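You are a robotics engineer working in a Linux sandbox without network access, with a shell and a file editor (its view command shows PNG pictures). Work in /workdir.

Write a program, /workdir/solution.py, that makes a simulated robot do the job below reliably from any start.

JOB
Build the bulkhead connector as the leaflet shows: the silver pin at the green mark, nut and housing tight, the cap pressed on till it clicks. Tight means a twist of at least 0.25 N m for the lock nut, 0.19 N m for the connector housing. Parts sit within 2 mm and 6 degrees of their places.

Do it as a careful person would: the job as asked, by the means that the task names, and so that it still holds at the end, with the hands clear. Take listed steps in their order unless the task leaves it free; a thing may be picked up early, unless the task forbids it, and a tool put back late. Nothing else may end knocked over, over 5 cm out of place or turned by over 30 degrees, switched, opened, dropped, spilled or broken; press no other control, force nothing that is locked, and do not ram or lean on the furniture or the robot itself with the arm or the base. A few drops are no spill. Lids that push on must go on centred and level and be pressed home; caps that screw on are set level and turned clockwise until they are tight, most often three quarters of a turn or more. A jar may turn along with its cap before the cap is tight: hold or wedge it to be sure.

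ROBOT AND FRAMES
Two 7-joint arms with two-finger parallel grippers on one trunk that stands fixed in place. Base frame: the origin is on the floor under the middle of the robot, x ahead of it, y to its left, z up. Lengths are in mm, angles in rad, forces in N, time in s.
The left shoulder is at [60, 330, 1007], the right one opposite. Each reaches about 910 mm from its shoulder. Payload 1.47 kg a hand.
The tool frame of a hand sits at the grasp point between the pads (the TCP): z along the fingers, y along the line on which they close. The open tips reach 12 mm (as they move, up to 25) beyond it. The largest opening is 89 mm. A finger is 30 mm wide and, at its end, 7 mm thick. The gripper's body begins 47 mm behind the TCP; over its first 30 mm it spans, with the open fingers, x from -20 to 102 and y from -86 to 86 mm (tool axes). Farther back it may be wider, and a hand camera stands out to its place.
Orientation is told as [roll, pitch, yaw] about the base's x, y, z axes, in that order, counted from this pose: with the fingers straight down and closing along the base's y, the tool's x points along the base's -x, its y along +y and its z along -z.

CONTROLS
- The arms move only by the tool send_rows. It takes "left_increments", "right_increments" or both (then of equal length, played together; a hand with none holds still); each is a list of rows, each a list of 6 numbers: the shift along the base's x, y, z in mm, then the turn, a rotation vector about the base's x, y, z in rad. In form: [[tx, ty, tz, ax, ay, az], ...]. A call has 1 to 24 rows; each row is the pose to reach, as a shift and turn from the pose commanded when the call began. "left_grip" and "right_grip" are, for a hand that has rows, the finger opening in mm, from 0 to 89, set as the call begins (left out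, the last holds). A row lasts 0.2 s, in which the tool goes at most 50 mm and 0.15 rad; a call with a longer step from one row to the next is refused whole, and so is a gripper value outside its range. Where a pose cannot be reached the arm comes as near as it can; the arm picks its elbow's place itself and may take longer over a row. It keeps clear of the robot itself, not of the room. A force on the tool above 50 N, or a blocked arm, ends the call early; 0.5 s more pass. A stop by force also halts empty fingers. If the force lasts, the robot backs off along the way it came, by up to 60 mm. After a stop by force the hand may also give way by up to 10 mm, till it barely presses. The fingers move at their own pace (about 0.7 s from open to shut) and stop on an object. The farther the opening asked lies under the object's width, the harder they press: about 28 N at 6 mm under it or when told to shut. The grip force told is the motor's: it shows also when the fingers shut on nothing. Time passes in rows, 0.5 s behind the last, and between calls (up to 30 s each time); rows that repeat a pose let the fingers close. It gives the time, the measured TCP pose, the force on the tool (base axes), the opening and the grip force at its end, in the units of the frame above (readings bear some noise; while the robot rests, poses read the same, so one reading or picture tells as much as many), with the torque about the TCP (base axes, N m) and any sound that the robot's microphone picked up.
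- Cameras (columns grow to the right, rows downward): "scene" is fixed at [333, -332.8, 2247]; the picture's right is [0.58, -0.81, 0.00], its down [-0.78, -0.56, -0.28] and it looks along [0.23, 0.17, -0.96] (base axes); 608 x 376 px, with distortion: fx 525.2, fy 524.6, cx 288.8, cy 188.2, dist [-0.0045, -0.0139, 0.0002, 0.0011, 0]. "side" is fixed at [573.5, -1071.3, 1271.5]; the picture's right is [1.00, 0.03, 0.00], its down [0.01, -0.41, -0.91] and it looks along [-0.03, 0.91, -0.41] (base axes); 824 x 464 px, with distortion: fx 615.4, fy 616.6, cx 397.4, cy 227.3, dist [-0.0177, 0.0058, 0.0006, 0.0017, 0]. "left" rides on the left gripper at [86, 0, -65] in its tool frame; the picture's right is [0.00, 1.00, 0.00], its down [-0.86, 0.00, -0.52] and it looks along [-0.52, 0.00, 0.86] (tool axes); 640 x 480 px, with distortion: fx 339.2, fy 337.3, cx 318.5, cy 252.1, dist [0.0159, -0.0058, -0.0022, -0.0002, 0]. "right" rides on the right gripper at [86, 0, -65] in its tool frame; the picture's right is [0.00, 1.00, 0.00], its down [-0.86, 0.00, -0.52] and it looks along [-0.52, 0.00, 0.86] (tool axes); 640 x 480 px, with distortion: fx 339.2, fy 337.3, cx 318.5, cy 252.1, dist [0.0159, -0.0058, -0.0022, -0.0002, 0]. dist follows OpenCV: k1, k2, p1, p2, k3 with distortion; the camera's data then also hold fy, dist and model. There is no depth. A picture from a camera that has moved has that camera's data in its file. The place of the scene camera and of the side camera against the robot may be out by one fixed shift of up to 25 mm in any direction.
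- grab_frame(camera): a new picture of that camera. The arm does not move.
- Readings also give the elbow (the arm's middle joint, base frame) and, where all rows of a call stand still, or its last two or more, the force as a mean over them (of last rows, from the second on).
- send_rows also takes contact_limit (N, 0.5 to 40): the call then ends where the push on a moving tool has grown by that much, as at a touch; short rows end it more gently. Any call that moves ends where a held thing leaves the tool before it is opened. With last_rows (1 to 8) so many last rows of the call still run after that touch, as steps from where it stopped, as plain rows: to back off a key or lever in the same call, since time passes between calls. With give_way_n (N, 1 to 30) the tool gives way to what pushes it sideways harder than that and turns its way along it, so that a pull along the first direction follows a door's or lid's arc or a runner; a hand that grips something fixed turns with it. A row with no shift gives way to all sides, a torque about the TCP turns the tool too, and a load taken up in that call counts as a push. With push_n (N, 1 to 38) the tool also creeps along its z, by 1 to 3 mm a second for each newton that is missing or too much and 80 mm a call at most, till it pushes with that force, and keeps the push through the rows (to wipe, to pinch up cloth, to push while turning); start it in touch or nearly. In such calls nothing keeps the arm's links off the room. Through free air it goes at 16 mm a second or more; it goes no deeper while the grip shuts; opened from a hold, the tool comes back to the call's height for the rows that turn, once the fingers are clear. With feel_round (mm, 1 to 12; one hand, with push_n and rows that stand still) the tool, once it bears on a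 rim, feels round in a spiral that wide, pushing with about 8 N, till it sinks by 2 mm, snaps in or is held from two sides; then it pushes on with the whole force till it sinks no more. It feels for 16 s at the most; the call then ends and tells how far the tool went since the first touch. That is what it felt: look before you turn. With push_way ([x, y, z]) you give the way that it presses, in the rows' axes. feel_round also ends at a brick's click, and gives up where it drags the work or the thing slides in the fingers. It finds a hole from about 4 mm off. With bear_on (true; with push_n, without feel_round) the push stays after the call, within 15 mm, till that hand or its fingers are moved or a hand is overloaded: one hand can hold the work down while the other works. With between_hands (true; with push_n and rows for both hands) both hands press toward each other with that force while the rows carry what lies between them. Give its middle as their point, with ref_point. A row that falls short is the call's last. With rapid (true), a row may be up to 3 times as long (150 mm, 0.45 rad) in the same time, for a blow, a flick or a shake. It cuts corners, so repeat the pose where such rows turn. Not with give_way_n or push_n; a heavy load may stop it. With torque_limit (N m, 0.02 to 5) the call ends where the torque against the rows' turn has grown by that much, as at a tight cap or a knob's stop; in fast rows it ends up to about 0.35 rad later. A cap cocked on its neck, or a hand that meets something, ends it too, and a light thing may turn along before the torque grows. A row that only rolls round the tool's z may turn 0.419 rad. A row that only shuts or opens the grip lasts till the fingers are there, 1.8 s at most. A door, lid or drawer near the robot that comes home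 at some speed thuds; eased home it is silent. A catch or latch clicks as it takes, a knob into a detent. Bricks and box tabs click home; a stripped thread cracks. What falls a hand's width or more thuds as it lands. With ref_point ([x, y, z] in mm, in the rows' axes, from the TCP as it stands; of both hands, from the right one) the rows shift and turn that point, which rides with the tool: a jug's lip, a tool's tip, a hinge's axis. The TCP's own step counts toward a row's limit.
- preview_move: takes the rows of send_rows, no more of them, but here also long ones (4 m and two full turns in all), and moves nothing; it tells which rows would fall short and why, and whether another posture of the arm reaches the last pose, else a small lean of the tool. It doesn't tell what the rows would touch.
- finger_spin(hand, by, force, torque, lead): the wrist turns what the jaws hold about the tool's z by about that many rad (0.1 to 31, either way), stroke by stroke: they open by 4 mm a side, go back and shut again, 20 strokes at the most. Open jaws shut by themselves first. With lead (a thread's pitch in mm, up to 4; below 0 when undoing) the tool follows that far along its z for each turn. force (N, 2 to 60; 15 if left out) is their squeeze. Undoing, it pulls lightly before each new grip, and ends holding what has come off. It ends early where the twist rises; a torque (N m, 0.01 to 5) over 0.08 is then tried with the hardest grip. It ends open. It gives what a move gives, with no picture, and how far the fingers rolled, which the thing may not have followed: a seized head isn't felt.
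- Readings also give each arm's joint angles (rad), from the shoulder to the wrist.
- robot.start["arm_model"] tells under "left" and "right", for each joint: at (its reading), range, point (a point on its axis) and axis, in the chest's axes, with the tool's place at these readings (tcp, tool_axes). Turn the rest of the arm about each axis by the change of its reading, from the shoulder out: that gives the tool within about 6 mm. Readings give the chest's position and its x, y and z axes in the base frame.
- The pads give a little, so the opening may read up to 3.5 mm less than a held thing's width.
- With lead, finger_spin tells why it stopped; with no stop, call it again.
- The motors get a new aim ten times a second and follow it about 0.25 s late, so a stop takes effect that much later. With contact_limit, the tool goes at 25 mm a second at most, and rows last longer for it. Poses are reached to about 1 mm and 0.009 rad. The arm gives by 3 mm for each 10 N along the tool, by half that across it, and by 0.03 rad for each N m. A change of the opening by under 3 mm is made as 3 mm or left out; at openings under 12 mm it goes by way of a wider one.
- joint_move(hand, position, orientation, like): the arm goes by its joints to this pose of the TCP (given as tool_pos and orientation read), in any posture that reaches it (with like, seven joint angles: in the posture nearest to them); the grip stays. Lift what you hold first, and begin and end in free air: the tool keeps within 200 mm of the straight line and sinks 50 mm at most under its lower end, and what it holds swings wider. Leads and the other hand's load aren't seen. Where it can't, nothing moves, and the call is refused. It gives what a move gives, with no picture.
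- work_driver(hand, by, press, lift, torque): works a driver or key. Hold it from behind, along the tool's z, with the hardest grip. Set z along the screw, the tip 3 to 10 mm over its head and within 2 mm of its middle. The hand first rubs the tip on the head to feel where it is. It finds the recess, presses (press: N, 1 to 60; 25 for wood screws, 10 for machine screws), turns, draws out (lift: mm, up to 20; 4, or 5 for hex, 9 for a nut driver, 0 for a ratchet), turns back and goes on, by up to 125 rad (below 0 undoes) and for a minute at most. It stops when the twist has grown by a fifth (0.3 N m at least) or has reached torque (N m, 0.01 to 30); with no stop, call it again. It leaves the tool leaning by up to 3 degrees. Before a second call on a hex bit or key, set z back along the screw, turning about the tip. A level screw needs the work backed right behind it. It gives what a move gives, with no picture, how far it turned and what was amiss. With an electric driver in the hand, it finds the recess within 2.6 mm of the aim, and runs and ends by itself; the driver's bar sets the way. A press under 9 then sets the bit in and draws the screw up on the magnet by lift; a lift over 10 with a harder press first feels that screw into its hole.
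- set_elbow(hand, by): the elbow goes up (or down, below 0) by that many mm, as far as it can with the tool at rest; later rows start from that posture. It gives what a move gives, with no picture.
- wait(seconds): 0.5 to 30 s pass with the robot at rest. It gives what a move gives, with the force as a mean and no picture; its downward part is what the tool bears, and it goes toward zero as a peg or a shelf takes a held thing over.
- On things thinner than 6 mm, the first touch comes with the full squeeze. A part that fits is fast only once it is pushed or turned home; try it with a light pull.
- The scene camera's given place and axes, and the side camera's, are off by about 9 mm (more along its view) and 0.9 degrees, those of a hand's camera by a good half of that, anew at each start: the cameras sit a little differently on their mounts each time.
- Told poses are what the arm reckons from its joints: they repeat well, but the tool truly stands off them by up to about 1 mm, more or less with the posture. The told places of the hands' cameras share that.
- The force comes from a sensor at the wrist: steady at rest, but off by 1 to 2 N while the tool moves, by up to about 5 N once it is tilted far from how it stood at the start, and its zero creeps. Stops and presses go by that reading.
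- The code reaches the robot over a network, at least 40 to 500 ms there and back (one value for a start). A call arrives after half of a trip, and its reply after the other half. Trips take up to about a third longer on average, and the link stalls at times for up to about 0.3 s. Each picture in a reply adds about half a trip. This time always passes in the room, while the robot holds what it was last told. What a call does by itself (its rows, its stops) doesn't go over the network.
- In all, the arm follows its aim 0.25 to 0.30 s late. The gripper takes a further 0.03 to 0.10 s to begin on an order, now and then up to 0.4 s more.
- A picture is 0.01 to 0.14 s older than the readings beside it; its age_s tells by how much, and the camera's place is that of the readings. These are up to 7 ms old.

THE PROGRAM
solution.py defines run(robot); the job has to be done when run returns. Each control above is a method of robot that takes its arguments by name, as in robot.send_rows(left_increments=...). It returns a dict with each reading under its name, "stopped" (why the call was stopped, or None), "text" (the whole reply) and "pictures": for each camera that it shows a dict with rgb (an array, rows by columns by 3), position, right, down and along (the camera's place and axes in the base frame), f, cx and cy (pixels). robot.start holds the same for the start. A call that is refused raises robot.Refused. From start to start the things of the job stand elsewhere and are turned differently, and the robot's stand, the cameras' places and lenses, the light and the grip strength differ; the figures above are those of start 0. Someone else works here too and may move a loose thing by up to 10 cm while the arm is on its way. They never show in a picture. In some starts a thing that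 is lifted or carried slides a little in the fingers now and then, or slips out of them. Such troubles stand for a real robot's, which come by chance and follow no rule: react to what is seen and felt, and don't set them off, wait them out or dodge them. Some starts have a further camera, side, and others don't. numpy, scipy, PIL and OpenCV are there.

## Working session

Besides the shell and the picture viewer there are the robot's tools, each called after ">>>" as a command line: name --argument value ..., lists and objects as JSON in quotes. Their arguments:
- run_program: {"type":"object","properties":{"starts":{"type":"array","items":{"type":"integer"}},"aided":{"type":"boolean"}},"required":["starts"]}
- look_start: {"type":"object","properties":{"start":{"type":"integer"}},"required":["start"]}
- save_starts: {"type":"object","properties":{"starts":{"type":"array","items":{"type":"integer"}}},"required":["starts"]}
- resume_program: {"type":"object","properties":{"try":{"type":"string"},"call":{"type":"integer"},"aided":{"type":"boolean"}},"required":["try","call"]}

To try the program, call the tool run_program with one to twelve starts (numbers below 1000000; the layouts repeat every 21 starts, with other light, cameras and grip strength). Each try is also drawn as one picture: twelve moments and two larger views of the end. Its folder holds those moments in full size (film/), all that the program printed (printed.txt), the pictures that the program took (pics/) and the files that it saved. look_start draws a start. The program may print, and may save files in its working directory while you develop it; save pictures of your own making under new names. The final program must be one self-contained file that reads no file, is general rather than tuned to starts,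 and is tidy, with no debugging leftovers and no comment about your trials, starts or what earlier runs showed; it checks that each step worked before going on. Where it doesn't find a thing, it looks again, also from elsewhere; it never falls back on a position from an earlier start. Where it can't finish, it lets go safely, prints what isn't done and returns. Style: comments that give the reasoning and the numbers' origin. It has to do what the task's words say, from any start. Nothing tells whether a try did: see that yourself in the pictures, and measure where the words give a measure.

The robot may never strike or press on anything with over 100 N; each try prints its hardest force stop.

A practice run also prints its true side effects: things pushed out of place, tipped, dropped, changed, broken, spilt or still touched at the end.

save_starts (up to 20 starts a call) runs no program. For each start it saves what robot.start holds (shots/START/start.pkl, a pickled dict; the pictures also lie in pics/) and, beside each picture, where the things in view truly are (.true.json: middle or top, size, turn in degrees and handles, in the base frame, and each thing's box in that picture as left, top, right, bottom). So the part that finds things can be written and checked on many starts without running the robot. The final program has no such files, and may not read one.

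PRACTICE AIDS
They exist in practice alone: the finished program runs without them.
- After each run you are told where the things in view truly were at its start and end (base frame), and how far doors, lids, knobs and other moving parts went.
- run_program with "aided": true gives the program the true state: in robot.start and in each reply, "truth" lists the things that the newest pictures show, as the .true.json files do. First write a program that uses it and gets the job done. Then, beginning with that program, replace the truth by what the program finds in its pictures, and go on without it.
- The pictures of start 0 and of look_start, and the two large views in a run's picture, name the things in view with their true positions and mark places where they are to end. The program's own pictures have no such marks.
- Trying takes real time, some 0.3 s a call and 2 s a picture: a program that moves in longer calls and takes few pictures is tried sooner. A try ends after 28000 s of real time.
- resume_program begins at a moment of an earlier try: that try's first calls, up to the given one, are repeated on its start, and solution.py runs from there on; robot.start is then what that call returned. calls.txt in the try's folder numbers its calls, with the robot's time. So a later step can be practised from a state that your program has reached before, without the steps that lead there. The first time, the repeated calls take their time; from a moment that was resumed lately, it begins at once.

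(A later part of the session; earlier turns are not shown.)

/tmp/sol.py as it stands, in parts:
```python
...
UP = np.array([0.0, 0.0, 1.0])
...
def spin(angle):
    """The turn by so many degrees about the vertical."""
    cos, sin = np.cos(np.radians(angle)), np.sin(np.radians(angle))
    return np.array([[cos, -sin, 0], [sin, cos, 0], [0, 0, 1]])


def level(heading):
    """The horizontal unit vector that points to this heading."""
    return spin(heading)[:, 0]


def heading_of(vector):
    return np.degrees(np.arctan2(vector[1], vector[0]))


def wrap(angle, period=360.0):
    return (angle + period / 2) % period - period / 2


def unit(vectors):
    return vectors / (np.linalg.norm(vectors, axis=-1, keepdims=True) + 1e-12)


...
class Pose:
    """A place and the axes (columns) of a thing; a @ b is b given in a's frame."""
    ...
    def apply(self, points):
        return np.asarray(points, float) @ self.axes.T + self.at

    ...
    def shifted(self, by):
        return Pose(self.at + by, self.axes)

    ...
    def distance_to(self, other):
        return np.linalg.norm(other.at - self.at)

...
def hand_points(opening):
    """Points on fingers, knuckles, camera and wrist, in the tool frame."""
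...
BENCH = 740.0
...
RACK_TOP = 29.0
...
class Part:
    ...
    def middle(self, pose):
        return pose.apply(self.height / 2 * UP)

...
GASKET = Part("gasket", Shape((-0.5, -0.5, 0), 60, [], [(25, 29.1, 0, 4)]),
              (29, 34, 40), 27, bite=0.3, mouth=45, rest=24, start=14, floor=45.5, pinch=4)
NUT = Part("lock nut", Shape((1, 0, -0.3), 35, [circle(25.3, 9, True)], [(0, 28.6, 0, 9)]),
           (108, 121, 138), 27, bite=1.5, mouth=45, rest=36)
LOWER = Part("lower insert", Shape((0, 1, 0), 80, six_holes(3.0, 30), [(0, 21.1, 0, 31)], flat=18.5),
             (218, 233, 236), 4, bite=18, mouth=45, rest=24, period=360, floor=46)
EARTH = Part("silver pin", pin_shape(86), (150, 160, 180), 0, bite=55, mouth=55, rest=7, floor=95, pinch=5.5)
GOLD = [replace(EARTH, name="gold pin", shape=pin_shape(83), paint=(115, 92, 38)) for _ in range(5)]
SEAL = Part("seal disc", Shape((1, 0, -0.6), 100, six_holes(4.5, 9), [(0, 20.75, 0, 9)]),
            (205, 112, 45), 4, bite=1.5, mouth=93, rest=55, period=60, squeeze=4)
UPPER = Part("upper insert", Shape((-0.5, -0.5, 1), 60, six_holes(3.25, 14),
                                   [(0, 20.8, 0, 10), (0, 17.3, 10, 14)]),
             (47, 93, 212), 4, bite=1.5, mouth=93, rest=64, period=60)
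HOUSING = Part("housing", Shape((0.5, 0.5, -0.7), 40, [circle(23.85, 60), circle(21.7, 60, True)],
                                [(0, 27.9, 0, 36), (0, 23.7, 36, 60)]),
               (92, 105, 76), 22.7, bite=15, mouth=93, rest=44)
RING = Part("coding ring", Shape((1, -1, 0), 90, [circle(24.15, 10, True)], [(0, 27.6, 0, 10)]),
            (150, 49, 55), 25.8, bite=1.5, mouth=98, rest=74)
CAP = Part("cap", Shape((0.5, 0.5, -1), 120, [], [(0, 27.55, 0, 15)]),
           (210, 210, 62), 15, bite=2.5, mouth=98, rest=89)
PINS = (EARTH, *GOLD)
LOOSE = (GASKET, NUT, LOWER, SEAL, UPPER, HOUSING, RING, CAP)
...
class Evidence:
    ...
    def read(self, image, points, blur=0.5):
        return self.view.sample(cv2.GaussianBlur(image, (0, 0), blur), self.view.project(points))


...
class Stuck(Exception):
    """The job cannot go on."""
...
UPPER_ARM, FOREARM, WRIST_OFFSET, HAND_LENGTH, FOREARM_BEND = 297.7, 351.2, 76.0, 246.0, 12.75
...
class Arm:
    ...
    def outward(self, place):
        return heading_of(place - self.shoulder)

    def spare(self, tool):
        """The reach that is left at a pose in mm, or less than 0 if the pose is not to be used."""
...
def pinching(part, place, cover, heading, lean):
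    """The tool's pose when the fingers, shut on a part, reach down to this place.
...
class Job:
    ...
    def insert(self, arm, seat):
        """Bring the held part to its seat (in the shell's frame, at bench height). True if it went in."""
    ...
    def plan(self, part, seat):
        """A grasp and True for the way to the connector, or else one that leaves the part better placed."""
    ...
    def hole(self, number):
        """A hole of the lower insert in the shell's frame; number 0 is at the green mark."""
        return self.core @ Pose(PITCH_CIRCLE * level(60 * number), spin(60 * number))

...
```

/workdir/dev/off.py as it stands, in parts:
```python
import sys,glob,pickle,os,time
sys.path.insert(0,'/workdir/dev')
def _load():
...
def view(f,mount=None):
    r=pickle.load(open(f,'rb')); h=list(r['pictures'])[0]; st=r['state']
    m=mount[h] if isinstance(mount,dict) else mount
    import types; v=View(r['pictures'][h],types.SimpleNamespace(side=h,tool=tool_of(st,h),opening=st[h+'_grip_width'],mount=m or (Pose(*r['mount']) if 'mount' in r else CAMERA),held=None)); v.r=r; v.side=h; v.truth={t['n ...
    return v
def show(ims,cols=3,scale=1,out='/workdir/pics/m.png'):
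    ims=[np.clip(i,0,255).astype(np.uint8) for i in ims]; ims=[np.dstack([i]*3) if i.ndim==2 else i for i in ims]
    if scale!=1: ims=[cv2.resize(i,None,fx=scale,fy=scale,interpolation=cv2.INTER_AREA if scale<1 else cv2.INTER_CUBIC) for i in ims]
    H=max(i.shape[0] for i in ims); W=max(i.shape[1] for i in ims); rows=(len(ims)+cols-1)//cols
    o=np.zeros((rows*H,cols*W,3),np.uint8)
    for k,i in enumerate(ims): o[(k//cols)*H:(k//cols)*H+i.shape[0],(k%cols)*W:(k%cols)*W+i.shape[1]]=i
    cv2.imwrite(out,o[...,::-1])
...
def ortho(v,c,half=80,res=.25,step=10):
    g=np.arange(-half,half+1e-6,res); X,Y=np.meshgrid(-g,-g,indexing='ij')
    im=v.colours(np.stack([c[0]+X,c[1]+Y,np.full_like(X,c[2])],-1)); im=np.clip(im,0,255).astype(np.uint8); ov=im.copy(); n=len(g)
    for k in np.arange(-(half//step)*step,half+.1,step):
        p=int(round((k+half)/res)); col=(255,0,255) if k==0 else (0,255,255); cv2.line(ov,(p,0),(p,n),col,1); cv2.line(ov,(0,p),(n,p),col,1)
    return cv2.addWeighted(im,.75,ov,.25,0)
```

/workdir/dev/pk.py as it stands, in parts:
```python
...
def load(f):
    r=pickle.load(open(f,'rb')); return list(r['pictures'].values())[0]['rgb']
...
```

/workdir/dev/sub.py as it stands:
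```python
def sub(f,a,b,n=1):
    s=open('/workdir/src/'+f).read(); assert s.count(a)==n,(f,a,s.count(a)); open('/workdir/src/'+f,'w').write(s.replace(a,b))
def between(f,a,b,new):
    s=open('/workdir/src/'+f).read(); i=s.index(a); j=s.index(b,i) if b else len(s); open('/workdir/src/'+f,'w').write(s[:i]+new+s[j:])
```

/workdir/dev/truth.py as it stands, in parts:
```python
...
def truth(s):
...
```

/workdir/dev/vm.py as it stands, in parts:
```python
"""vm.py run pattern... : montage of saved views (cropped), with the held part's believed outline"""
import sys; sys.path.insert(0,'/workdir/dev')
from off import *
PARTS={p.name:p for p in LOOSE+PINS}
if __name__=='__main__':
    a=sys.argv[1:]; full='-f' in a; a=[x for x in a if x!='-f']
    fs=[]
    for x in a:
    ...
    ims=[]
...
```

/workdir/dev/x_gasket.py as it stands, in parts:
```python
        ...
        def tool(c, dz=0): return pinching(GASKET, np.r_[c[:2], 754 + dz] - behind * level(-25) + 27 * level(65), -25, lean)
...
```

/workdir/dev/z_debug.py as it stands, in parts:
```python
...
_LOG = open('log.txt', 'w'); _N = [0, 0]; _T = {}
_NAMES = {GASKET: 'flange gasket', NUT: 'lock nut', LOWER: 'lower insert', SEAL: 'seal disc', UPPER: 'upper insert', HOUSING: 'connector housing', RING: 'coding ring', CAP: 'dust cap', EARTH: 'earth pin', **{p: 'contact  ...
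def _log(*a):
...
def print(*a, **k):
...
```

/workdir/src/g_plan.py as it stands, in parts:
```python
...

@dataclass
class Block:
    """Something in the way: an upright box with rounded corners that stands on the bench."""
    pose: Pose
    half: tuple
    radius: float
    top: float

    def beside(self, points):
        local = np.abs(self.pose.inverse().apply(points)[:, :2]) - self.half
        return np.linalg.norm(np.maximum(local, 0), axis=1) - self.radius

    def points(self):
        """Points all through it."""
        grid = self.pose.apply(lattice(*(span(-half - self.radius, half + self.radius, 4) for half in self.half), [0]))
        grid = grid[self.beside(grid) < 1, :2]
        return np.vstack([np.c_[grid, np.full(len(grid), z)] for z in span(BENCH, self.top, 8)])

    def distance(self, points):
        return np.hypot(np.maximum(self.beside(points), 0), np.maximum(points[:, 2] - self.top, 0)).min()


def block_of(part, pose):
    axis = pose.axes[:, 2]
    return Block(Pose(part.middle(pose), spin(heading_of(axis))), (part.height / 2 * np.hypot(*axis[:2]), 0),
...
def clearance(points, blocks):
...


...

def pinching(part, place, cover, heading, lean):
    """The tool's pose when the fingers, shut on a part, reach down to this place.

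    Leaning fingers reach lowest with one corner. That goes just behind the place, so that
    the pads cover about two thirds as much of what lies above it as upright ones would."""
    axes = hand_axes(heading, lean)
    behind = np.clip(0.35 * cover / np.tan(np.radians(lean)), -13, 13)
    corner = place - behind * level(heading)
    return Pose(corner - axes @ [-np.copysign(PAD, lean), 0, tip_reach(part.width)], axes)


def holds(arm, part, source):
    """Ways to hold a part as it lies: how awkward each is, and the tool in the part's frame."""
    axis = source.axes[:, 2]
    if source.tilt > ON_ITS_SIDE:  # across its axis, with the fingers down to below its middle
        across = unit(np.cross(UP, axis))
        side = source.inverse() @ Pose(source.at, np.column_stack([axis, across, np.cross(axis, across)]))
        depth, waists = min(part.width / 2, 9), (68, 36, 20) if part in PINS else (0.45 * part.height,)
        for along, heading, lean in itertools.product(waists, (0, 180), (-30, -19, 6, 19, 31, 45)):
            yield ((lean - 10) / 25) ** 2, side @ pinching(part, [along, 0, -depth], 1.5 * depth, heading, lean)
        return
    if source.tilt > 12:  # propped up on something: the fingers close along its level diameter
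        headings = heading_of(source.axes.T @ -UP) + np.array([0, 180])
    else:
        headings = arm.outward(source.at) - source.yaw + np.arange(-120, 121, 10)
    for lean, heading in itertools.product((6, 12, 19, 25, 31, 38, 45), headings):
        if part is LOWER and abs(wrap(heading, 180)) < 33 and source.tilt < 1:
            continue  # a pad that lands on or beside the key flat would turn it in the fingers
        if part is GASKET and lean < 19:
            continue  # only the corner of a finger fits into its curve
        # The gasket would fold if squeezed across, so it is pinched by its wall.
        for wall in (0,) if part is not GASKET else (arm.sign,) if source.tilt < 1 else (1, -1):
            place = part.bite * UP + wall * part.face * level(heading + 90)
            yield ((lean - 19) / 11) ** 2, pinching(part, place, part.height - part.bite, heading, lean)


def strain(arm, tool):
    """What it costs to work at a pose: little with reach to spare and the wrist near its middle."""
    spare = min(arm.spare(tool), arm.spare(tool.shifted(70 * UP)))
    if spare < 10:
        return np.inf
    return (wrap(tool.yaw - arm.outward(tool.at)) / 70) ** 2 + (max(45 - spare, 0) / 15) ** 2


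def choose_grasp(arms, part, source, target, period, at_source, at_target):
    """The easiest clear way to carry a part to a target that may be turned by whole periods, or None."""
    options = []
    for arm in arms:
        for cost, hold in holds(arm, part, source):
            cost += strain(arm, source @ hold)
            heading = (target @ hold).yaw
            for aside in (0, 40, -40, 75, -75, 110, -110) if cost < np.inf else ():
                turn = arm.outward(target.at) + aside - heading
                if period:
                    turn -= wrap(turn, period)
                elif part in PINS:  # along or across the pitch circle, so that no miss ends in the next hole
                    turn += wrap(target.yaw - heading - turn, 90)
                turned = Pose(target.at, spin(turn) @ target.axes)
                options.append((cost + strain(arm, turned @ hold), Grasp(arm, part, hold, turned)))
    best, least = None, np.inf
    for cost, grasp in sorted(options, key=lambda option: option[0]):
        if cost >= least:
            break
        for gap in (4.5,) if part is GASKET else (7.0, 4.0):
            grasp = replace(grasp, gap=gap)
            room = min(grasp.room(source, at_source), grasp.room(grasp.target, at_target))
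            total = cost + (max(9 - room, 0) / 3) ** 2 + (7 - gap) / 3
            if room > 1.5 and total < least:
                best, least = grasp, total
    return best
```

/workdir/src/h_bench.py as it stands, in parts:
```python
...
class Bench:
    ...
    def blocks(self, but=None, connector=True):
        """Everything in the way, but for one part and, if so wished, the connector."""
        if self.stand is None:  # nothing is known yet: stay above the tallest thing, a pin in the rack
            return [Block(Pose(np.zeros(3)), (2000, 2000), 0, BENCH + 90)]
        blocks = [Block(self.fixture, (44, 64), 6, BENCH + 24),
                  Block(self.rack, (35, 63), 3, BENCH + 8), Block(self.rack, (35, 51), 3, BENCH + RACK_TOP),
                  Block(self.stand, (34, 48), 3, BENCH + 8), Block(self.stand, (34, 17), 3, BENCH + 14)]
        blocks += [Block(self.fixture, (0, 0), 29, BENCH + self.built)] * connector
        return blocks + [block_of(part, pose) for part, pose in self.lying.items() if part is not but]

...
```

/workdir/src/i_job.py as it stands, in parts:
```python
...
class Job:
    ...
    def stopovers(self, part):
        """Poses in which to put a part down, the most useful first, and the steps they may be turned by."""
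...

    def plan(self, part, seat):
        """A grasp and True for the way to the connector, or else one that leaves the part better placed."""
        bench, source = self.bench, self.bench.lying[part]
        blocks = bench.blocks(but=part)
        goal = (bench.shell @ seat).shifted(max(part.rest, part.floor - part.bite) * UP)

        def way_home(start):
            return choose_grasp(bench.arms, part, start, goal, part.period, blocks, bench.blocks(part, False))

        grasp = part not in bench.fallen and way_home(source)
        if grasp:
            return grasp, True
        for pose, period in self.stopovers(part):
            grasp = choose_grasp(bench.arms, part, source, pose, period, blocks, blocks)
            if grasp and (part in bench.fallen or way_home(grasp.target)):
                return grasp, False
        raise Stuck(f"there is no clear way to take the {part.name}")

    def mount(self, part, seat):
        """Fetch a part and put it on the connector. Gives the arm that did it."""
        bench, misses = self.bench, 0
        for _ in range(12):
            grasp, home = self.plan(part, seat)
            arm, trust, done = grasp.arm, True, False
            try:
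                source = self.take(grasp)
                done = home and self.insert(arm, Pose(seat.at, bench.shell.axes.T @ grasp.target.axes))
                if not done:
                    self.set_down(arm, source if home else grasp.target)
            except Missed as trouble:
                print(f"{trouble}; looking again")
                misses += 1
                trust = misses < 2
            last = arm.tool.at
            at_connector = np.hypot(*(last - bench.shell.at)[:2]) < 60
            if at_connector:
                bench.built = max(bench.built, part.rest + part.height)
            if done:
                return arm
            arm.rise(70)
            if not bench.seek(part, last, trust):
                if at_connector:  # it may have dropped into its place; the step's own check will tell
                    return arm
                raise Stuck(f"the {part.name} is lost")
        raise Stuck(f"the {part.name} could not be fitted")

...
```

```bash
cd /workdir; for s in 36 41 53; do echo == $s; grep -E "SEEK|find_fallen| take |set_down|PRINT|resight|holes|STEP|left the" runs/037_start$s/log.txt | cut -c1-220 | tail -12; ls runs/037_start$s/*.pkl | tail -5 | tr '\n' ' '; done; ls dev; python dev/vm.py $(ls runs/037_start36/*.pkl | tail -4 | sed 's/.*runs.//; s/.v/\//; s/.pkl//') $(ls runs/037_start53/*.pkl | tail -6 | sed 's/.*runs.//; s/.v/\//; s/.pkl//')
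```

```text
== 36
STEP nut call 65 cpu 20
 take lock nut left h-31 lean 19 -> h-25 lean 19 gap 7 [631.2 418.2 740. ] yaw 0.0 tilt 0.0 to [664.1  49.4 776. ] spare 203 135
  resight None [0.0] 
PRINT the lock nut is not where it was; looking again
  SEEK lock nut trust True True fallen False [672.1 338.8 740. ] yaw 0.0 tilt 0.0 axis h-115 err [ 1.1 -0.2 -0.5] dyaw 0.0 truetilt 0 cpu 0
 take lock nut left h31 lean 19 -> h-25 lean 19 gap 7 [672.1 338.8 740. ] yaw 0.0 tilt 0.0 to [664.1  49.4 776. ] spare 177 135
  resight [671.1 338.8 740. ] yaw 0.0 tilt 0.0 [0.83] err [ 0.1 -0.2 -0.5] dyaw 0.0 truetilt 0
    l glide t204 n13 [666.4 147.7 822.9] e [ 2.8 98.1 -0.8] h-6 F [-0.3 -0.9 -1.2] Mz 0.02 w 50.8 0.1 ['stopped in row 8 (left hand): the held thing left the tool; the commanded pose is now the measured one']
PRINT the lock nut slipped out of the fingers; looking again
  find_fallen -0.53 4 [672.9 244.1 768.3] tilt 86
  SEEK lock nut trust False True fallen False [668.2 235.8 740. ] yaw 0.0 tilt 0.0 axis h88 err [ -0.8  -3.2 -13.5] dyaw 0.0 truetilt 19 cpu 2
PRINT Stopped: there is no clear way to take the lock nut. Not done: lock nut, lower insert, pins, seal disc, upper insert, housing, coding ring, cap.
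runs/037_start36/v023_nut_seek_fallen.pkl runs/037_start36/v024_nut_seek_fallen.pkl runs/037_start36/v025_nut_seek_fallen.pkl runs/037_start36/v026_nut_seek_fallen.pkl runs/037_start36/v027_nut_look_at.pkl == 41
STEP survey call 0 cpu 0
STEP gasket call 36 cpu 18
 take gasket left h-23 lean 19 -> h-35 lean 19 gap 4 [665.6  70.9 754. ] yaw 0.0 tilt 0.0 to [665.1 -99.6 785.2] spare 139 56
  resight [664.6  69.8 754. ] yaw -0.0 tilt 0.0 [0.78] err [-0.4 -0.2  0. ] dyaw 0.0 truetilt 0
    l take t115 n2 [677.4  93.3 782.7] e [0.  0.  0.9] h-24 F [-0.7 -0.3  2.2] Mz 0.01 w 12.7 0.1 
STEP nut call 66 cpu 19
 take lock nut right h43 lean 19 -> h21 lean 19 gap 7 [590.3 171.6 740. ] yaw 0.0 tilt 0.0 to [664.  -99.3 776. ] spare 70 155
  resight [589.7 171.  740. ] yaw 0.0 tilt 0.0 [0.71] err [-0.3 -0.  -0.5] dyaw 0.0 truetilt 0
STEP lower_insert call 139 cpu 20
PRINT Stopped: there is no clear way to take the lower insert. Not done: lower insert, pins, seal disc, upper insert, housing, coding ring, cap.
runs/037_start41/v018_gasket_insert.pkl runs/037_start41/v019_gasket_insert.pkl runs/037_start41/v020_nut_take.pkl runs/037_start41/v021_nut_insert.pkl runs/037_start41/v022_nut_look_at.pkl == 53
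  resight [661.3 171.  754. ] yaw -0.0 tilt 0.0 [0.8] err [-0.7 -1.   0. ] dyaw 0.0 truetilt 0
    l take t112 n2 [679.1 192.7 782. ] e [0.2 0.  1.1] h-35 F [ 0.1 -0.3  2.2] Mz 0.01 w 12.7 0.0 
    l glide t115 n7 [679.2 192.7 825.4] e [ 0.4 -0.2  0.3] h-35 F [ 0.2  0.  -0.2] Mz -0.01 w 0.0 23.0 ['stopped in row 7 (left hand): the held thing left the tool; the commanded pose is now the measured one']
PRINT the gasket slipped out of the fingers; looking again
  SEEK gasket trust True True fallen False [672.7 181.  754. ] yaw -0.0 tilt 0.0 axis h-116 err [-0.3 -1.   2. ] dyaw 0.0 truetilt 15 cpu 0
 take gasket left h-24 lean 19 -> h-29 lean 19 gap 4 [672.7 181.  754. ] yaw -0.0 tilt 0.0 to [663.9   0.6 785.2] spare 161 110
  resight None [0.31] 
PRINT the gasket is not where it was; looking again
  find_fallen 0.84 4 [673.  181.5 752.6] tilt 18
  find_fallen 0.66 8 [672.5 181.4 752.4] tilt 18
  SEEK gasket trust False True fallen True [672.3 180.9 750.5] yaw 177.7 tilt 18.0 axis h70 err [-0.5 -0.6 -1.6] dyaw 0.0 truetilt 15 cpu 5
PRINT Stopped: there is no clear way to take the gasket. Not done: gasket, lock nut, lower insert, pins, seal disc, upper insert, housing, coding ring, cap.
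runs/037_start53/v022_gasket_seek_fallen.pkl runs/037_start53/v023_gasket_look_at.pkl runs/037_start53/v024_gasket_look_at.pkl runs/037_start53/v025_gasket_look_at.pkl runs/037_start53/v026_gasket_look_at.pkl build.sh
cal0.pkl
collect1.py
ex1.py
ex10.py
ex11.py
ex12.py
ex13.py
ex14.py
ex15.py
ex16.py
ex17.py
ex2.py
ex3.py
ex4.py
ex5.py
ex6.py
ex7.py
ex8.py
ex9.py
joints.py
lib0.py
mont.py
mount_r0.npy
moves.py
off.py
pk.py
reg1.py
sub.py
t1.py
t2.py
t3.py
truth.py
vis0.py
vm.py
x_drop.py
x_gasket.py
x_slip.py
z_debug.py
```

View /workdir/pics/m.png

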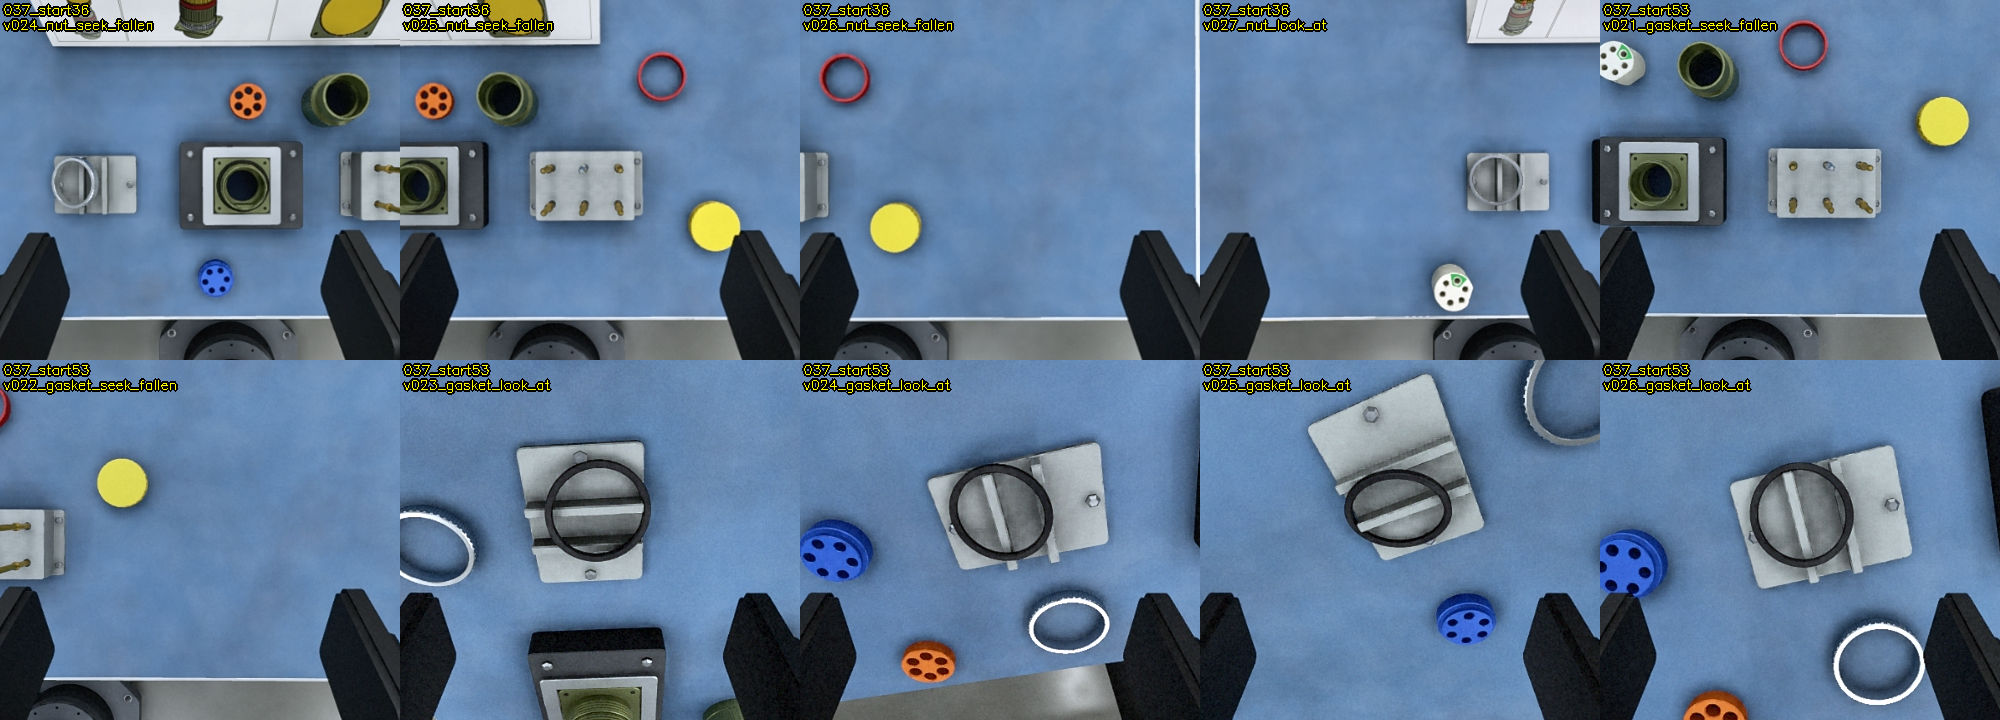

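```bash
cd /workdir; ls shots | tr '\n' ' '; ls shots/20; ls shots/20/pics; cat dev/truth.py | head -30; cat dev/moves.py | head -40; nproc; grep -h -E " take lower|set_down" runs/02[678]_start20/log.txt | cut -c1-200
```

```text
0 1 10 11 12 13 14 15 16 17 18 19 2 20 3 4 5 6 7 8 9 pics
start.pkl
000_left.json
000_left.png
000_left.true.json
000_right.json
000_right.png
000_right.true.json
000_scene.json
000_scene.png
000_scene.true.json
000_side.json
000_side.png
000_side.true.json
import json,pickle,numpy as np
def truth(s):
    T={}
    import glob
    for f in glob.glob(f'/workdir/shots/{s}/pics/*.true.json'):
        for t in json.load(open(f))['things']:
            T[(t['name'],tuple(t['centre']))]=t
    D={}
    for (n,c),t in T.items():
        if n=='contact pin': D.setdefault(n,[]).append(t)
        else: D[n]=t
    return D
if __name__=='__main__':
    SH={'l':np.array([60,330.]),'r':np.array([60,-330.])}
    for s in range(21):
        D=truth(s); e=np.array(D['earth pin']['centre'][:2]); sh=e+[-20,185]
        out=f"{s:2d} shell {sh} L{np.linalg.norm(sh-SH['l']):.0f} R{np.linalg.norm(sh-SH['r']):.0f} |"
        for n in ['lock nut','lower insert','seal disc','upper insert','connector housing','coding ring','dust cap']:
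            c=np.array(D[n]['centre'][:2]); out+=f" {n.split()[0][:4]}{n.split()[1][:3]} L{np.linalg.norm(c-SH['l']):.0f}/R{np.linalg.norm(c-SH['r']):.0f}"
        print(out)
"""when did loose things change place, by the truth in the saved views"""
import sys,glob,pickle,numpy as np,os
for r in sorted(sum([glob.glob('/workdir/runs/'+a+'*') for a in sys.argv[1:]],[])):
    last={}
    for f in sorted(glob.glob(r+'/v*.pkl')):
        d=pickle.load(open(f,'rb')); n=os.path.basename(f)[:-4]
        for t in d['truth']:
            if 'centre' not in t or 'pin' in t['name']: continue
            c=np.array(t['centre']); k=t['name']
            if k in last and np.linalg.norm(c-last[k][0])>4 and abs(c[2]-last[k][0][2])<6 and c[2]<772 and last[k][0][2]<772: print(os.path.basename(r),k,last[k][1],last[k][0],'->',n,c,t['tilt'])
            last[k]=(c,n)
2
```

```bash
cd /workdir; python dev/moves.py 02 03 | cut -c1-170 | awk '{print}' | head -50; cat > dev/world.py <<'E'
"""offline Job in a layout's state just before a part is due"""
import sys; sys.path.insert(0,'/workdir/dev')
from off import *
from truth import truth
NAMES={GASKET:'flange gasket',NUT:'lock nut',LOWER:'lower insert',SEAL:'seal disc',UPPER:'upper insert',HOUSING:'connector housing',RING:'coding ring',CAP:'dust cap'}
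ORDER=[GASKET,NUT,LOWER,*PINS,SEAL,UPPER,HOUSING,RING,CAP]
BUILT={GASKET:45,NUT:45,LOWER:45,EARTH:55,SEAL:93,UPPER:93,HOUSING:93,RING:98,CAP:98,**{g:93 for g in GOLD}}
class Rob: start=pickle.load(open('/workdir/shots/0/start.pkl','rb'))
Rob.start.setdefault('text','')
@functools.lru_cache(None)
def T(s): return truth(s)
def world(s,part):
    D=T(s); job=Job(Rob); b=job.bench; e=np.array(D['earth pin']['centre'][:2])
    sh=np.r_[e+[-20,185],BENCH]; b.fixture=b.shell=Pose(sh); b.rack=Pose(sh+[0,-185,0]); b.stand=Pose(sh+[0,170,0]); b.built=BUILT[part]
    pins=[D['earth pin']]+sorted(D['contact pin'],key=lambda t:np.linalg.norm(sh-t['centre']))
    for p in ORDER[ORDER.index(part):]:
        if p in PINS: b.lying[p]=Pose(np.r_[pins[PINS.index(p)]['centre'][:2],BENCH+4])
        else: t=D[NAMES[p]]; b.lying[p]=Pose(np.r_[t['centre'][:2],BENCH+p.start],spin(t['yaw'] if p.period else 0))
    seat=job.hole((0,5,4,3,1,2)[PINS.index(part)]) if part in PINS else job.core if part.period else Pose(np.zeros(3))
    return job,seat
def desc(g,src):
    t,u=src@g.hold,g.target@g.hold; ln=lambda t:np.degrees(np.arcsin(t.axes[2,0]))
    return '%s h%.0f lean %.0f -> h%.0f lean %.0f gap %.0f to %s spare %.0f %.0f'%(g.arm.side,t.yaw,ln(t),u.yaw,ln(u),g.gap,g.target.at.round(),g.arm.spare(t),g.arm.spare(u))
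if __name__=='__main__':
    for s in range(21):
        for p in ORDER:
            job,seat=world(s,p); t0=time.time()
            try: g,home=job.plan(p,seat); r=None if home and g.arm.spare(job.bench.lying[p]@g.hold)>30 else (home,desc(g,job.bench.lying[p]))
            except Stuck as e: r=e
            if r: print(s,p.name,job.bench.lying[p].at,r,'%.1fs'%(time.time()-t0))
E
python dev/world.py
```

```text
022_start3 lower insert v021_nut_look_at [718. 298. 755.] -> v022_lower_insert_take [793. 340. 755.] 0
023_start3 seal disc v043_seal_take [564.  43. 744.] -> v044_seal_look_at [568.  46. 744.] 0
023_start3 dust cap v061_cap_take [ 694. -354.  747.] -> v062_cap_look_at [ 688. -351.  747.] 0
024_start4 connector housing v048_upper_insert_look_at [ 775. -174.  770.] -> v049_housing_take [ 822. -116.  770.] 0
024_start5 lower insert v021_nut_look_at [835.  65. 755.] -> v022_lower_insert_take [789.  42. 755.] 0
024_start7 lock nut v017_gasket_insert [762. 345. 745.] -> v018_nut_take [778. 443. 745.] 0
024_start7 lower insert v025_lower_insert_take [580. 373. 755.] -> v026_lower_insert_look_at [679. 141. 760.] 90
024_start8 lock nut v017_gasket_insert [706. 313. 745.] -> v018_nut_take [742. 269. 745.] 0
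025_start11 lock nut v018_nut_take [566. 157. 745.] -> v019_nut_look_at [570. 156. 745.] 0
025_start12 coding ring v056_housing_look_at [ 901. -323.  745.] -> v057_ring_take [ 842. -292.  745.] 0
026_start19 flange gasket v016_gasket_take [665. 270. 756.] -> v017_gasket_look_at [649. 262. 754.] 16
026_start20 flange gasket v016_gasket_take [665.  70. 756.] -> v017_gasket_look_at [673.  81. 754.] 16
026_start6 flange gasket v016_gasket_take [715. 220. 756.] -> v017_gasket_look_at [711. 212. 756.] 0
028_start19 flange gasket v038_survey_truth [666. 270. 756.] -> v039_survey_truth [659. 269. 756.] 0
028_start19 flange gasket v054_survey_truth [665. 270. 756.] -> v055_survey_truth [659. 280. 756.] 0
028_start20 flange gasket v046_survey_truth [667.  70. 756.] -> v047_survey_truth [665.  70. 761.] 1
028_start20 flange gasket v047_survey_truth [665.  70. 761.] -> v048_survey_truth [667.  71. 756.] 0
028_start20 flange gasket v054_survey_truth [666.  72. 756.] -> v055_survey_truth [661.  73. 756.] 0
029_start0 lower insert v029_d1take_take [575. -86. 755.] -> v030_d1now_look_at [544.   2. 760.] 90
029_start0 connector housing v049_d3take_take [ 805. -127.  770.] -> v050_d3now_look_at [ 788. -112.  770.] 0
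029_start0 flange gasket v069_d5take_take [665. 170. 756.] -> v070_d5now_look_at [657.  87. 754.] 25
029_start0 upper insert v089_d7take_take [577.  45. 747.] -> v090_d7now_look_at [583.  34. 747.] 0
029_start1 lower insert v029_d1take_take [ 779. -163.  755.] -> v030_d1now_look_at [ 778. -154.  755.] 0
029_start1 connector housing v049_d3take_take [844.  -8. 770.] -> v050_d3now_look_at [779.  -5. 770.] 0
029_start1 coding ring v089_d7take_take [ 548. -124.  745.] -> v090_d7now_look_at [ 572. -100.  745.] 0
029_start12 lower insert v029_d1take_take [ 813. -228.  755.] -> v030_d1now_look_at [ 778. -180.  760.] 90
029_start4 lower insert v029_d1take_take [773.  36. 755.] -> v030_d1now_look_at [831.  19. 760.] 90
029_start4 connector housing v049_d3take_take [ 775. -174.  770.] -> v050_d3now_look_at [ 782. -204.  770.] 0
029_start4 flange gasket v069_d5take_take [660. 171. 756.] -> v070_d5now_look_at [660.  75. 759.] 37
029_start4 upper insert v089_d7take_take [770. 236. 747.] -> v090_d7now_look_at [707. 105. 747.] 0
029_start8 lower insert v029_d1take_take [560. 345. 755.] -> v030_d1now_look_at [514. 341. 760.] 90
029_start8 seal disc v089_d7take_take [564.  90. 744.] -> v090_d7now_look_at [591.  66. 744.] 0
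030_start11 flange gasket v026_gasket_look_at [667. 104. 744.] -> v027_gasket_look_at [600. 325. 742.] 0
030_start11 flange gasket v042_gasket_look_at [599. 326. 742.] -> v043_gasket_seek_fallen [597. 330. 742.] 0
030_start11 flange gasket v049_gasket_look_at [597. 330. 742.] -> v050_gasket_look_at [579. 349. 742.] 0
030_start15 flange gasket v016_gasket_take [667. 221. 756.] -> v017_gasket_look_at [664. 127. 758.] 34
030_start15 flange gasket v088_gasket_look_at [621. 325. 742.] -> v089_gasket_seek_fallen [698. 358. 742.] 0
030_start15 flange gasket v096_gasket_look_at [698. 358. 742.] -> v097_gasket_look_at [679. 348. 742.] 0
030_start15 flange gasket v114_gasket_look_at [678. 347. 742.] -> v115_gasket_look_at [618. 328. 742.] 0
033_start11 lower insert v024_lower_insert_take [798.  46. 755.] -> v025_lower_insert_look_at [807. 139. 756.] 180
033_start11 lower insert v033_lower_insert_look_at [807. 139. 756.] -> v034_lower_insert_seek_fallen [630. 100. 755.] 0
033_start15 flange gasket v016_gasket_take [667. 221. 756.] -> v017_gasket_look_at [663. 140. 754.] 24
033_start15 lower insert v045_lower_insert_take [547. 290. 755.] -> v046_lower_insert_look_at [558. 269. 755.] 0
037_start36 lock nut v019_gasket_insert [630. 419. 745.] -> v020_nut_take [671. 339. 745.] 0
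037_start38 connector housing v049_upper_insert_look_at [784. -29. 770.] -> v050_housing_take [773. -92. 770.] 0
037_start48 lock nut v017_gasket_insert [783. 325. 745.] -> v018_nut_take [752. 372. 745.] 0
037_start53 flange gasket v016_gasket_take [662. 172. 756.] -> v017_gasket_look_at [673. 182. 754.] 15
1 housing [844.  -8. 740.] (True, 'right h12 lean 38 -> h69 lean 38 gap 7 to [665.   0. 784.] spare 20 146') 0.0s
4 lower insert [773.  36. 740.] (False, 'left h-22 lean 25 -> h-63 lean 25 gap 7 to [580. 100. 740.] spare 56 233') 0.3s
5 coding ring [750. 116. 740.] (True, 'left h-17 lean 6 -> h-21 lean 6 gap 7 to [665. 100. 814.] spare 28 99') 0.8s
6 housing [870. 100. 740.] (True, 'left h-36 lean 38 -> h17 lean 38 gap 7 to [715.  50. 784.] spare 19 124') 0.0s
7 lower insert [846. 380. 740.] (False, 'left h4 lean 25 -> h45 lean 25 gap 7 to [580. 375. 740.] spare 40 279') 0.2s
7 coding ring [824. -22. 740.] (True, 'right h2 lean 38 -> h-8 lean 38 gap 7 to [665.  50. 814.] spare 27 116') 0.0s
8 upper insert [840.  25. 740.] (True, 'left h-41 lean 38 -> h26 lean 38 gap 7 to [665.   0. 804.] spare 17 113') 0.0s
10 lower insert [772.  41. 740.] (True, 'right h78 lean 45 -> h-52 lean 45 gap 7 to [665. -50. 768.] spare 18 73') 0.0s
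12 lower insert [ 813. -228.  740.] (False, 'right h8 lean 19 -> h-28 lean 19 gap 7 to [ 580. -225.  740.] spare 47 256') 0.2s
12 coding ring [ 901. -323.  740.] (True, 'right h-10 lean 38 -> h69 lean 38 gap 7 to [665.   0. 814.] spare 16 141') 0.0s
14 coding ring [ 885. -168.  740.] (True, 'right h1 lean 38 -> h69 lean 38 gap 7 to [665.   0. 814.] spare 16 141') 0.0s
17 coding ring [ 871. -284.  740.] (True, 'right h3 lean 31 -> h69 lean 31 gap 7 to [665.   0. 814.] spare 28 124') 0.0s
20 lower insert [894.  84. 740.] there is no clear way to take the lower insert 0.5s
```

```bash
cd /workdir; cat > /tmp/a.py <<'E'
import sys; sys.path.insert(0,'/workdir/dev')
from world import *
job,seat=world(20,LOWER); b=job.bench; arm=b.arms[0]; src=b.lying[LOWER]
def raw(self,tool):
    along = tool.axes[:, 2]; offset = tool.at - HAND_LENGTH * along - self.shoulder
    wrist = offset - WRIST_OFFSET * unit(offset - (offset @ along) * along); reach = np.linalg.norm(wrist); r=min(reach,648.8)
    rise = np.arcsin(wrist[2] / reach); bend = np.arccos((FOREARM ** 2 + r ** 2 - UPPER_ARM ** 2) / (2 * FOREARM * r))
    slope = rise - bend - np.radians(FOREARM_BEND); forearm = np.cos(slope) * level(heading_of(wrist)) + np.sin(slope) * UP
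    return '%.0f/%.0f'%(UPPER_ARM+FOREARM-reach,np.degrees(np.arccos(forearm@along)))
for h in (-16,-26,-38,-48):
  for lean in (31,38,45,50,55,60):
    t=src@pinching(LOWER,18*UP,13,h-src.yaw,lean); print(h,lean,t.at,raw(arm,t),raw(arm,t.shifted(70*UP)),'low %.0f'%t.apply(hand_points(56))[:,2].min())
for s in range(21):
  for p in LOOSE:
    c=world(s,p)[0].bench.lying[p].at; d=min(np.hypot(*(c-a.shoulder)[:2]) for a in b.arms)
    if d>800: print(s,p.name,c,round(d))
E
python /tmp/a.py
```

```text
-16 31 [887.4   85.89 785.95] -24/41 -22/47 low 760
-16 38 [885.8   86.35 785.83] -5/32 -1/38 low 760
-16 45 [883.78  86.93 785.29] 10/14 17/17 low 759
-16 50 [882.22  87.38 784.66] 17/4 27/7 low 759
-16 55 [880.63  87.84 783.82] 22/5 34/2 low 759
-16 60 [879.04  88.29 782.79] 23/12 38/10 low 759
-26 31 [887.83  87.01 785.95] -25/42 -24/48 low 760
-26 38 [886.33  87.74 785.83] -7/33 -3/39 low 760
-26 45 [884.45  88.66 785.29] 8/17 15/20 low 759
-26 50 [882.99  89.37 784.66] 15/10 25/12 low 759
-26 55 [881.49  90.1  783.82] 21/9 32/9 low 759
-26 60 [880.01  90.82 782.79] 23/14 37/13 low 759
-38 31 [888.59  88.23 785.95] -32/45 -31/51 low 760
-38 38 [887.28  89.25 785.83] -14/38 -11/44 low 760
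-38 45 [885.62  90.54 785.29] 0/31 6/31 low 759
-38 50 [884.34  91.54 784.66] 8/22 16/24 low 759
-38 55 [883.04  92.57 783.82] 14/20 24/21 low 759
-38 60 [881.74  93.58 782.79] 19/22 30/22 low 759
-48 31 [889.4   89.1  785.95] -42/50 -42/55 low 760
-48 38 [888.29  90.34 785.83] -25/44 -23/49 low 760
-48 45 [886.89  91.9  785.29] -12/39 -7/44 low 759
-48 50 [885.8   93.11 784.66] -4/36 3/38 low 759
-48 55 [884.69  94.34 783.82] 2/33 11/33 low 759
-48 60 [883.59  95.57 782.79] 7/32 17/33 low 759
1 housing [844.  -8. 740.] 848
3 housing [807.  20. 740.] 809
5 lower insert [835.  65. 740.] 819
6 seal disc [857. 191. 740.] 809
6 housing [870. 100. 740.] 842
7 coding ring [824. -22. 740.] 824
8 upper insert [840.  25. 740.] 838
8 housing [821. -57. 740.] 808
12 coding ring [ 901. -323.  740.] 841
14 coding ring [ 885. -168.  740.] 841
17 coding ring [ 871. -284.  740.] 812
18 housing [828.  84. 740.] 806
19 housing [804.  20. 740.] 806
20 lower insert [894.  84. 740.] 870
```

```bash
cd /workdir; python - <<'E'
import sys; sys.path.insert(0,'dev')
from sub import *
between('g_plan.py','@dataclass\nclass Grasp:','def pinching(','''@dataclass
class Grasp:
    """A way to hold a part, how awkward it is, and the pose in which the part is to arrive."""
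    arm: Arm
    part: Part
    hold: Pose  # the tool in the part's frame
    gap: float  # between each open finger and the part
    cost: float
    target: Pose = None

    @property
    def opening(self):
        return round(self.part.width + 2 * self.gap)

    def crowding(self, pose, blocks):
        """What it costs to have the open hand near other things. The fingertips may land on low ones."""
        hand = (pose @ self.hold).apply(hand_points(self.opening))
        low = hand[:, 2].min() + 3
        near = [block for block in blocks if block.top > low and block.pose.distance_to(pose) < 350]
        room = clearance(hand[hand[:, 2] < BENCH + 110], near)
        return (max(9 - room, 0) / 3) ** 2 if room > 1.5 and low > BENCH else np.inf


''')
between('g_plan.py','    if source.tilt > 12:  # propped','def strain(','''    upright = source.tilt < 1
    downhill = arm.outward(source.at) - source.yaw if upright else heading_of(source.axes.T @ -UP)
    for lean, turn in itertools.product((6, 12, 19, 25, 31, 38, 45, 52, 57), range(-180, 180, 10 if upright else 15)):
        heading = downhill + turn
        askew = source.tilt * np.sin(np.radians(turn))  # a propped part is best taken by its level diameter
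        if abs(askew) > 25 or part is LOWER and upright and abs(wrap(heading, 180)) < 33:
            continue  # a pad that lands on or beside the key flat would turn it in the fingers
        if part is GASKET and lean < 19:
            continue  # only the corner of a finger fits into its curve
        # The gasket would fold if squeezed across, so it is pinched by its wall.
        for wall in (0,) if part is not GASKET else (arm.sign,) if upright else (1, -1):
            place = part.bite * UP + wall * part.face * level(heading + 90)
            yield (((lean - 19) / 11) ** 2 + (askew / 10) ** 2,
                   pinching(part, place, part.height - part.bite, heading, lean))


''')
between('g_plan.py','def strain(',None,'''def strain(arm, tool):
    """What it costs to work at a pose: little with reach to spare and the wrist near its middle."""
    spare = min(arm.spare(tool), arm.spare(tool.shifted(70 * UP)))
    if spare < 4:
        return np.inf
    aside = wrap(tool.yaw - arm.outward(tool.at))
    return (aside / 70) ** 2 + (max(45 - spare, 0) / 15) ** 2 + max(14 - spare, 0)


def clear_grasps(arms, part, source, blocks):
    """All ways to take a part as it lies without touching anything else."""
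    grasps = []
    for arm in arms:
        for cost, hold in holds(arm, part, source):
            cost += strain(arm, source @ hold)
            for gap in ((4.5,) if part is GASKET else (7.0, 4.0)) if cost < np.inf else ():
                grasp = Grasp(arm, part, hold, gap, cost + (7 - gap) / 3)
                grasp.cost += grasp.crowding(source, blocks)
                grasps += [grasp] * bool(grasp.cost < np.inf)
    return sorted(grasps, key=lambda grasp: grasp.cost)


def easiest(grasps, target, period, blocks):
    """The grasp that best brings its part to a target, which may be turned by whole periods; or None."""
    best, least = None, np.inf
    for grasp in itertools.takewhile(lambda grasp: grasp.cost < least, grasps):
        heading = (target @ grasp.hold).yaw
        for aside in (0, 40, -40, 75, -75, 110, -110) if period < 360 else (0,):
            turn = grasp.arm.outward(target.at) + aside - heading
            if period:
                turn -= wrap(turn, period)
            elif grasp.part in PINS:  # along or across the pitch circle, so that no miss ends in the next hole
                turn += wrap(target.yaw - heading - turn, 90)
            turned = Pose(target.at, spin(turn) @ target.axes)
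            cost = grasp.cost + strain(grasp.arm, turned @ grasp.hold)
            cost += grasp.crowding(turned, blocks) if cost < least else 0
            if cost < least:
                best, least = replace(grasp, target=turned, cost=cost), cost
    return best
''')
between('i_job.py','    def plan(self','    def mount(','''    def plan(self, part, seat):
        """A grasp and True for the way to the connector, or else one that leaves the part better placed."""
        bench, blocks = self.bench, self.bench.blocks(but=part)
        goal = (bench.shell @ seat).shifted(max(part.rest, part.floor - part.bite) * UP)

        def way_home(grasps):
            return easiest(grasps, goal, part.period, bench.blocks(but=part, connector=False))

        grasps = clear_grasps(bench.arms, part, bench.lying[part], blocks)
        grasp = part not in bench.fallen and way_home(grasps)
        if grasp:
            return grasp, True
        for pose, period in self.stopovers(part):
            grasp = easiest(grasps, pose, period, blocks)
            if grasp and (part in bench.fallen or way_home(clear_grasps(bench.arms, part, grasp.target, blocks))):
                return grasp, False
        return None, False

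''')
sub('i_job.py','''            grasp, home = self.plan(part, seat)
            arm,''','''            grasp, home = self.plan(part, seat)
            if grasp is None:
                raise Stuck(f"there is no clear way to take the {part.name}")
            arm,''')
between('h_bench.py','        blocks = [Block(self.fixture, (44, 64)','        blocks += [Block(self.fixture, (0, 0), 29','''        blocks = [Block(self.fixture, (44, 64), 6, BENCH + 24),
                  Block(self.rack, (35, 63), 3, BENCH + 6), Block(self.rack, (35, 51), 3, BENCH + RACK_TOP),
                  Block(self.stand, (34, 48), 3, BENCH + 6), Block(self.stand, (34, 14), 3, BENCH + 14)]
''')
s=open('dev/world.py').read()
s=s.replace("try: g,home=job.plan(p,seat); r=None if home and g.arm.spare(job.bench.lying[p]@g.hold)>30 else (home,desc(g,job.bench.lying[p]))\n            except Stuck as e: r=e","g,home=job.plan(p,seat); r='NONE' if not g else None if home and g.cost<6 else (home,'%.1f'%g.cost,desc(g,job.bench.lying[p]))")
open('dev/world.py','w').write(s)
E
time python dev/world.py
cat > /tmp/a.py <<'E'
import sys; sys.path.insert(0,'/workdir/dev')
from off import *
v=view(glob.glob('runs/037_start53/v026*')[0]); t=Pose(*v.r['bench']['fixture']).at+[0,170,0]
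show([ortho(v,t+14*UP,60),ortho(v,t+4*UP,60)],2)
E
python /tmp/a.py
```

```text
1 housing [844.  -8. 740.] (True, '6.1', 'right h12 lean 38 -> h69 lean 38 gap 7 to [665.   0. 784.] spare 20 146') 0.1s
4 lower insert [773.  36. 740.] (False, '0.6', 'left h-22 lean 25 -> h-63 lean 25 gap 7 to [580. 100. 740.] spare 56 233') 0.4s
5 coding ring [750. 116. 740.] (True, '7.5', 'left h-17 lean 6 -> h-21 lean 6 gap 7 to [665. 100. 814.] spare 28 99') 0.1s
6 housing [870. 100. 740.] (True, '6.4', 'left h-36 lean 38 -> h17 lean 38 gap 7 to [715.  50. 784.] spare 19 124') 0.1s
7 lower insert [846. 380. 740.] (False, '0.8', 'left h4 lean 25 -> h45 lean 25 gap 7 to [580. 375. 740.] spare 40 279') 0.2s
8 upper insert [840.  25. 740.] (True, '7.3', 'left h-41 lean 38 -> h26 lean 38 gap 7 to [665.   0. 804.] spare 17 113') 0.1s
10 lower insert [772.  41. 740.] (True, '10.6', 'right h78 lean 45 -> h-52 lean 45 gap 7 to [665. -50. 768.] spare 18 73') 0.1s
12 lower insert [ 813. -228.  740.] (False, '0.3', 'right h8 lean 19 -> h-28 lean 19 gap 7 to [ 580. -225.  740.] spare 47 256') 0.3s
12 coding ring [ 901. -323.  740.] (True, '7.1', 'right h-10 lean 38 -> h69 lean 38 gap 7 to [665.   0. 814.] spare 16 141') 0.0s
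14 coding ring [ 885. -168.  740.] (True, '7.0', 'right h1 lean 38 -> h69 lean 38 gap 7 to [665.   0. 814.] spare 16 141') 0.1s
20 lower insert [894.  84. 740.] (False, '30.1', 'left h-46 lean 57 -> h84 lean 57 gap 7 to [580.  75. 740.] spare 7 25') 0.2s
real	0m37.519s
user	0m37.008s
sys	0m0.124s
```

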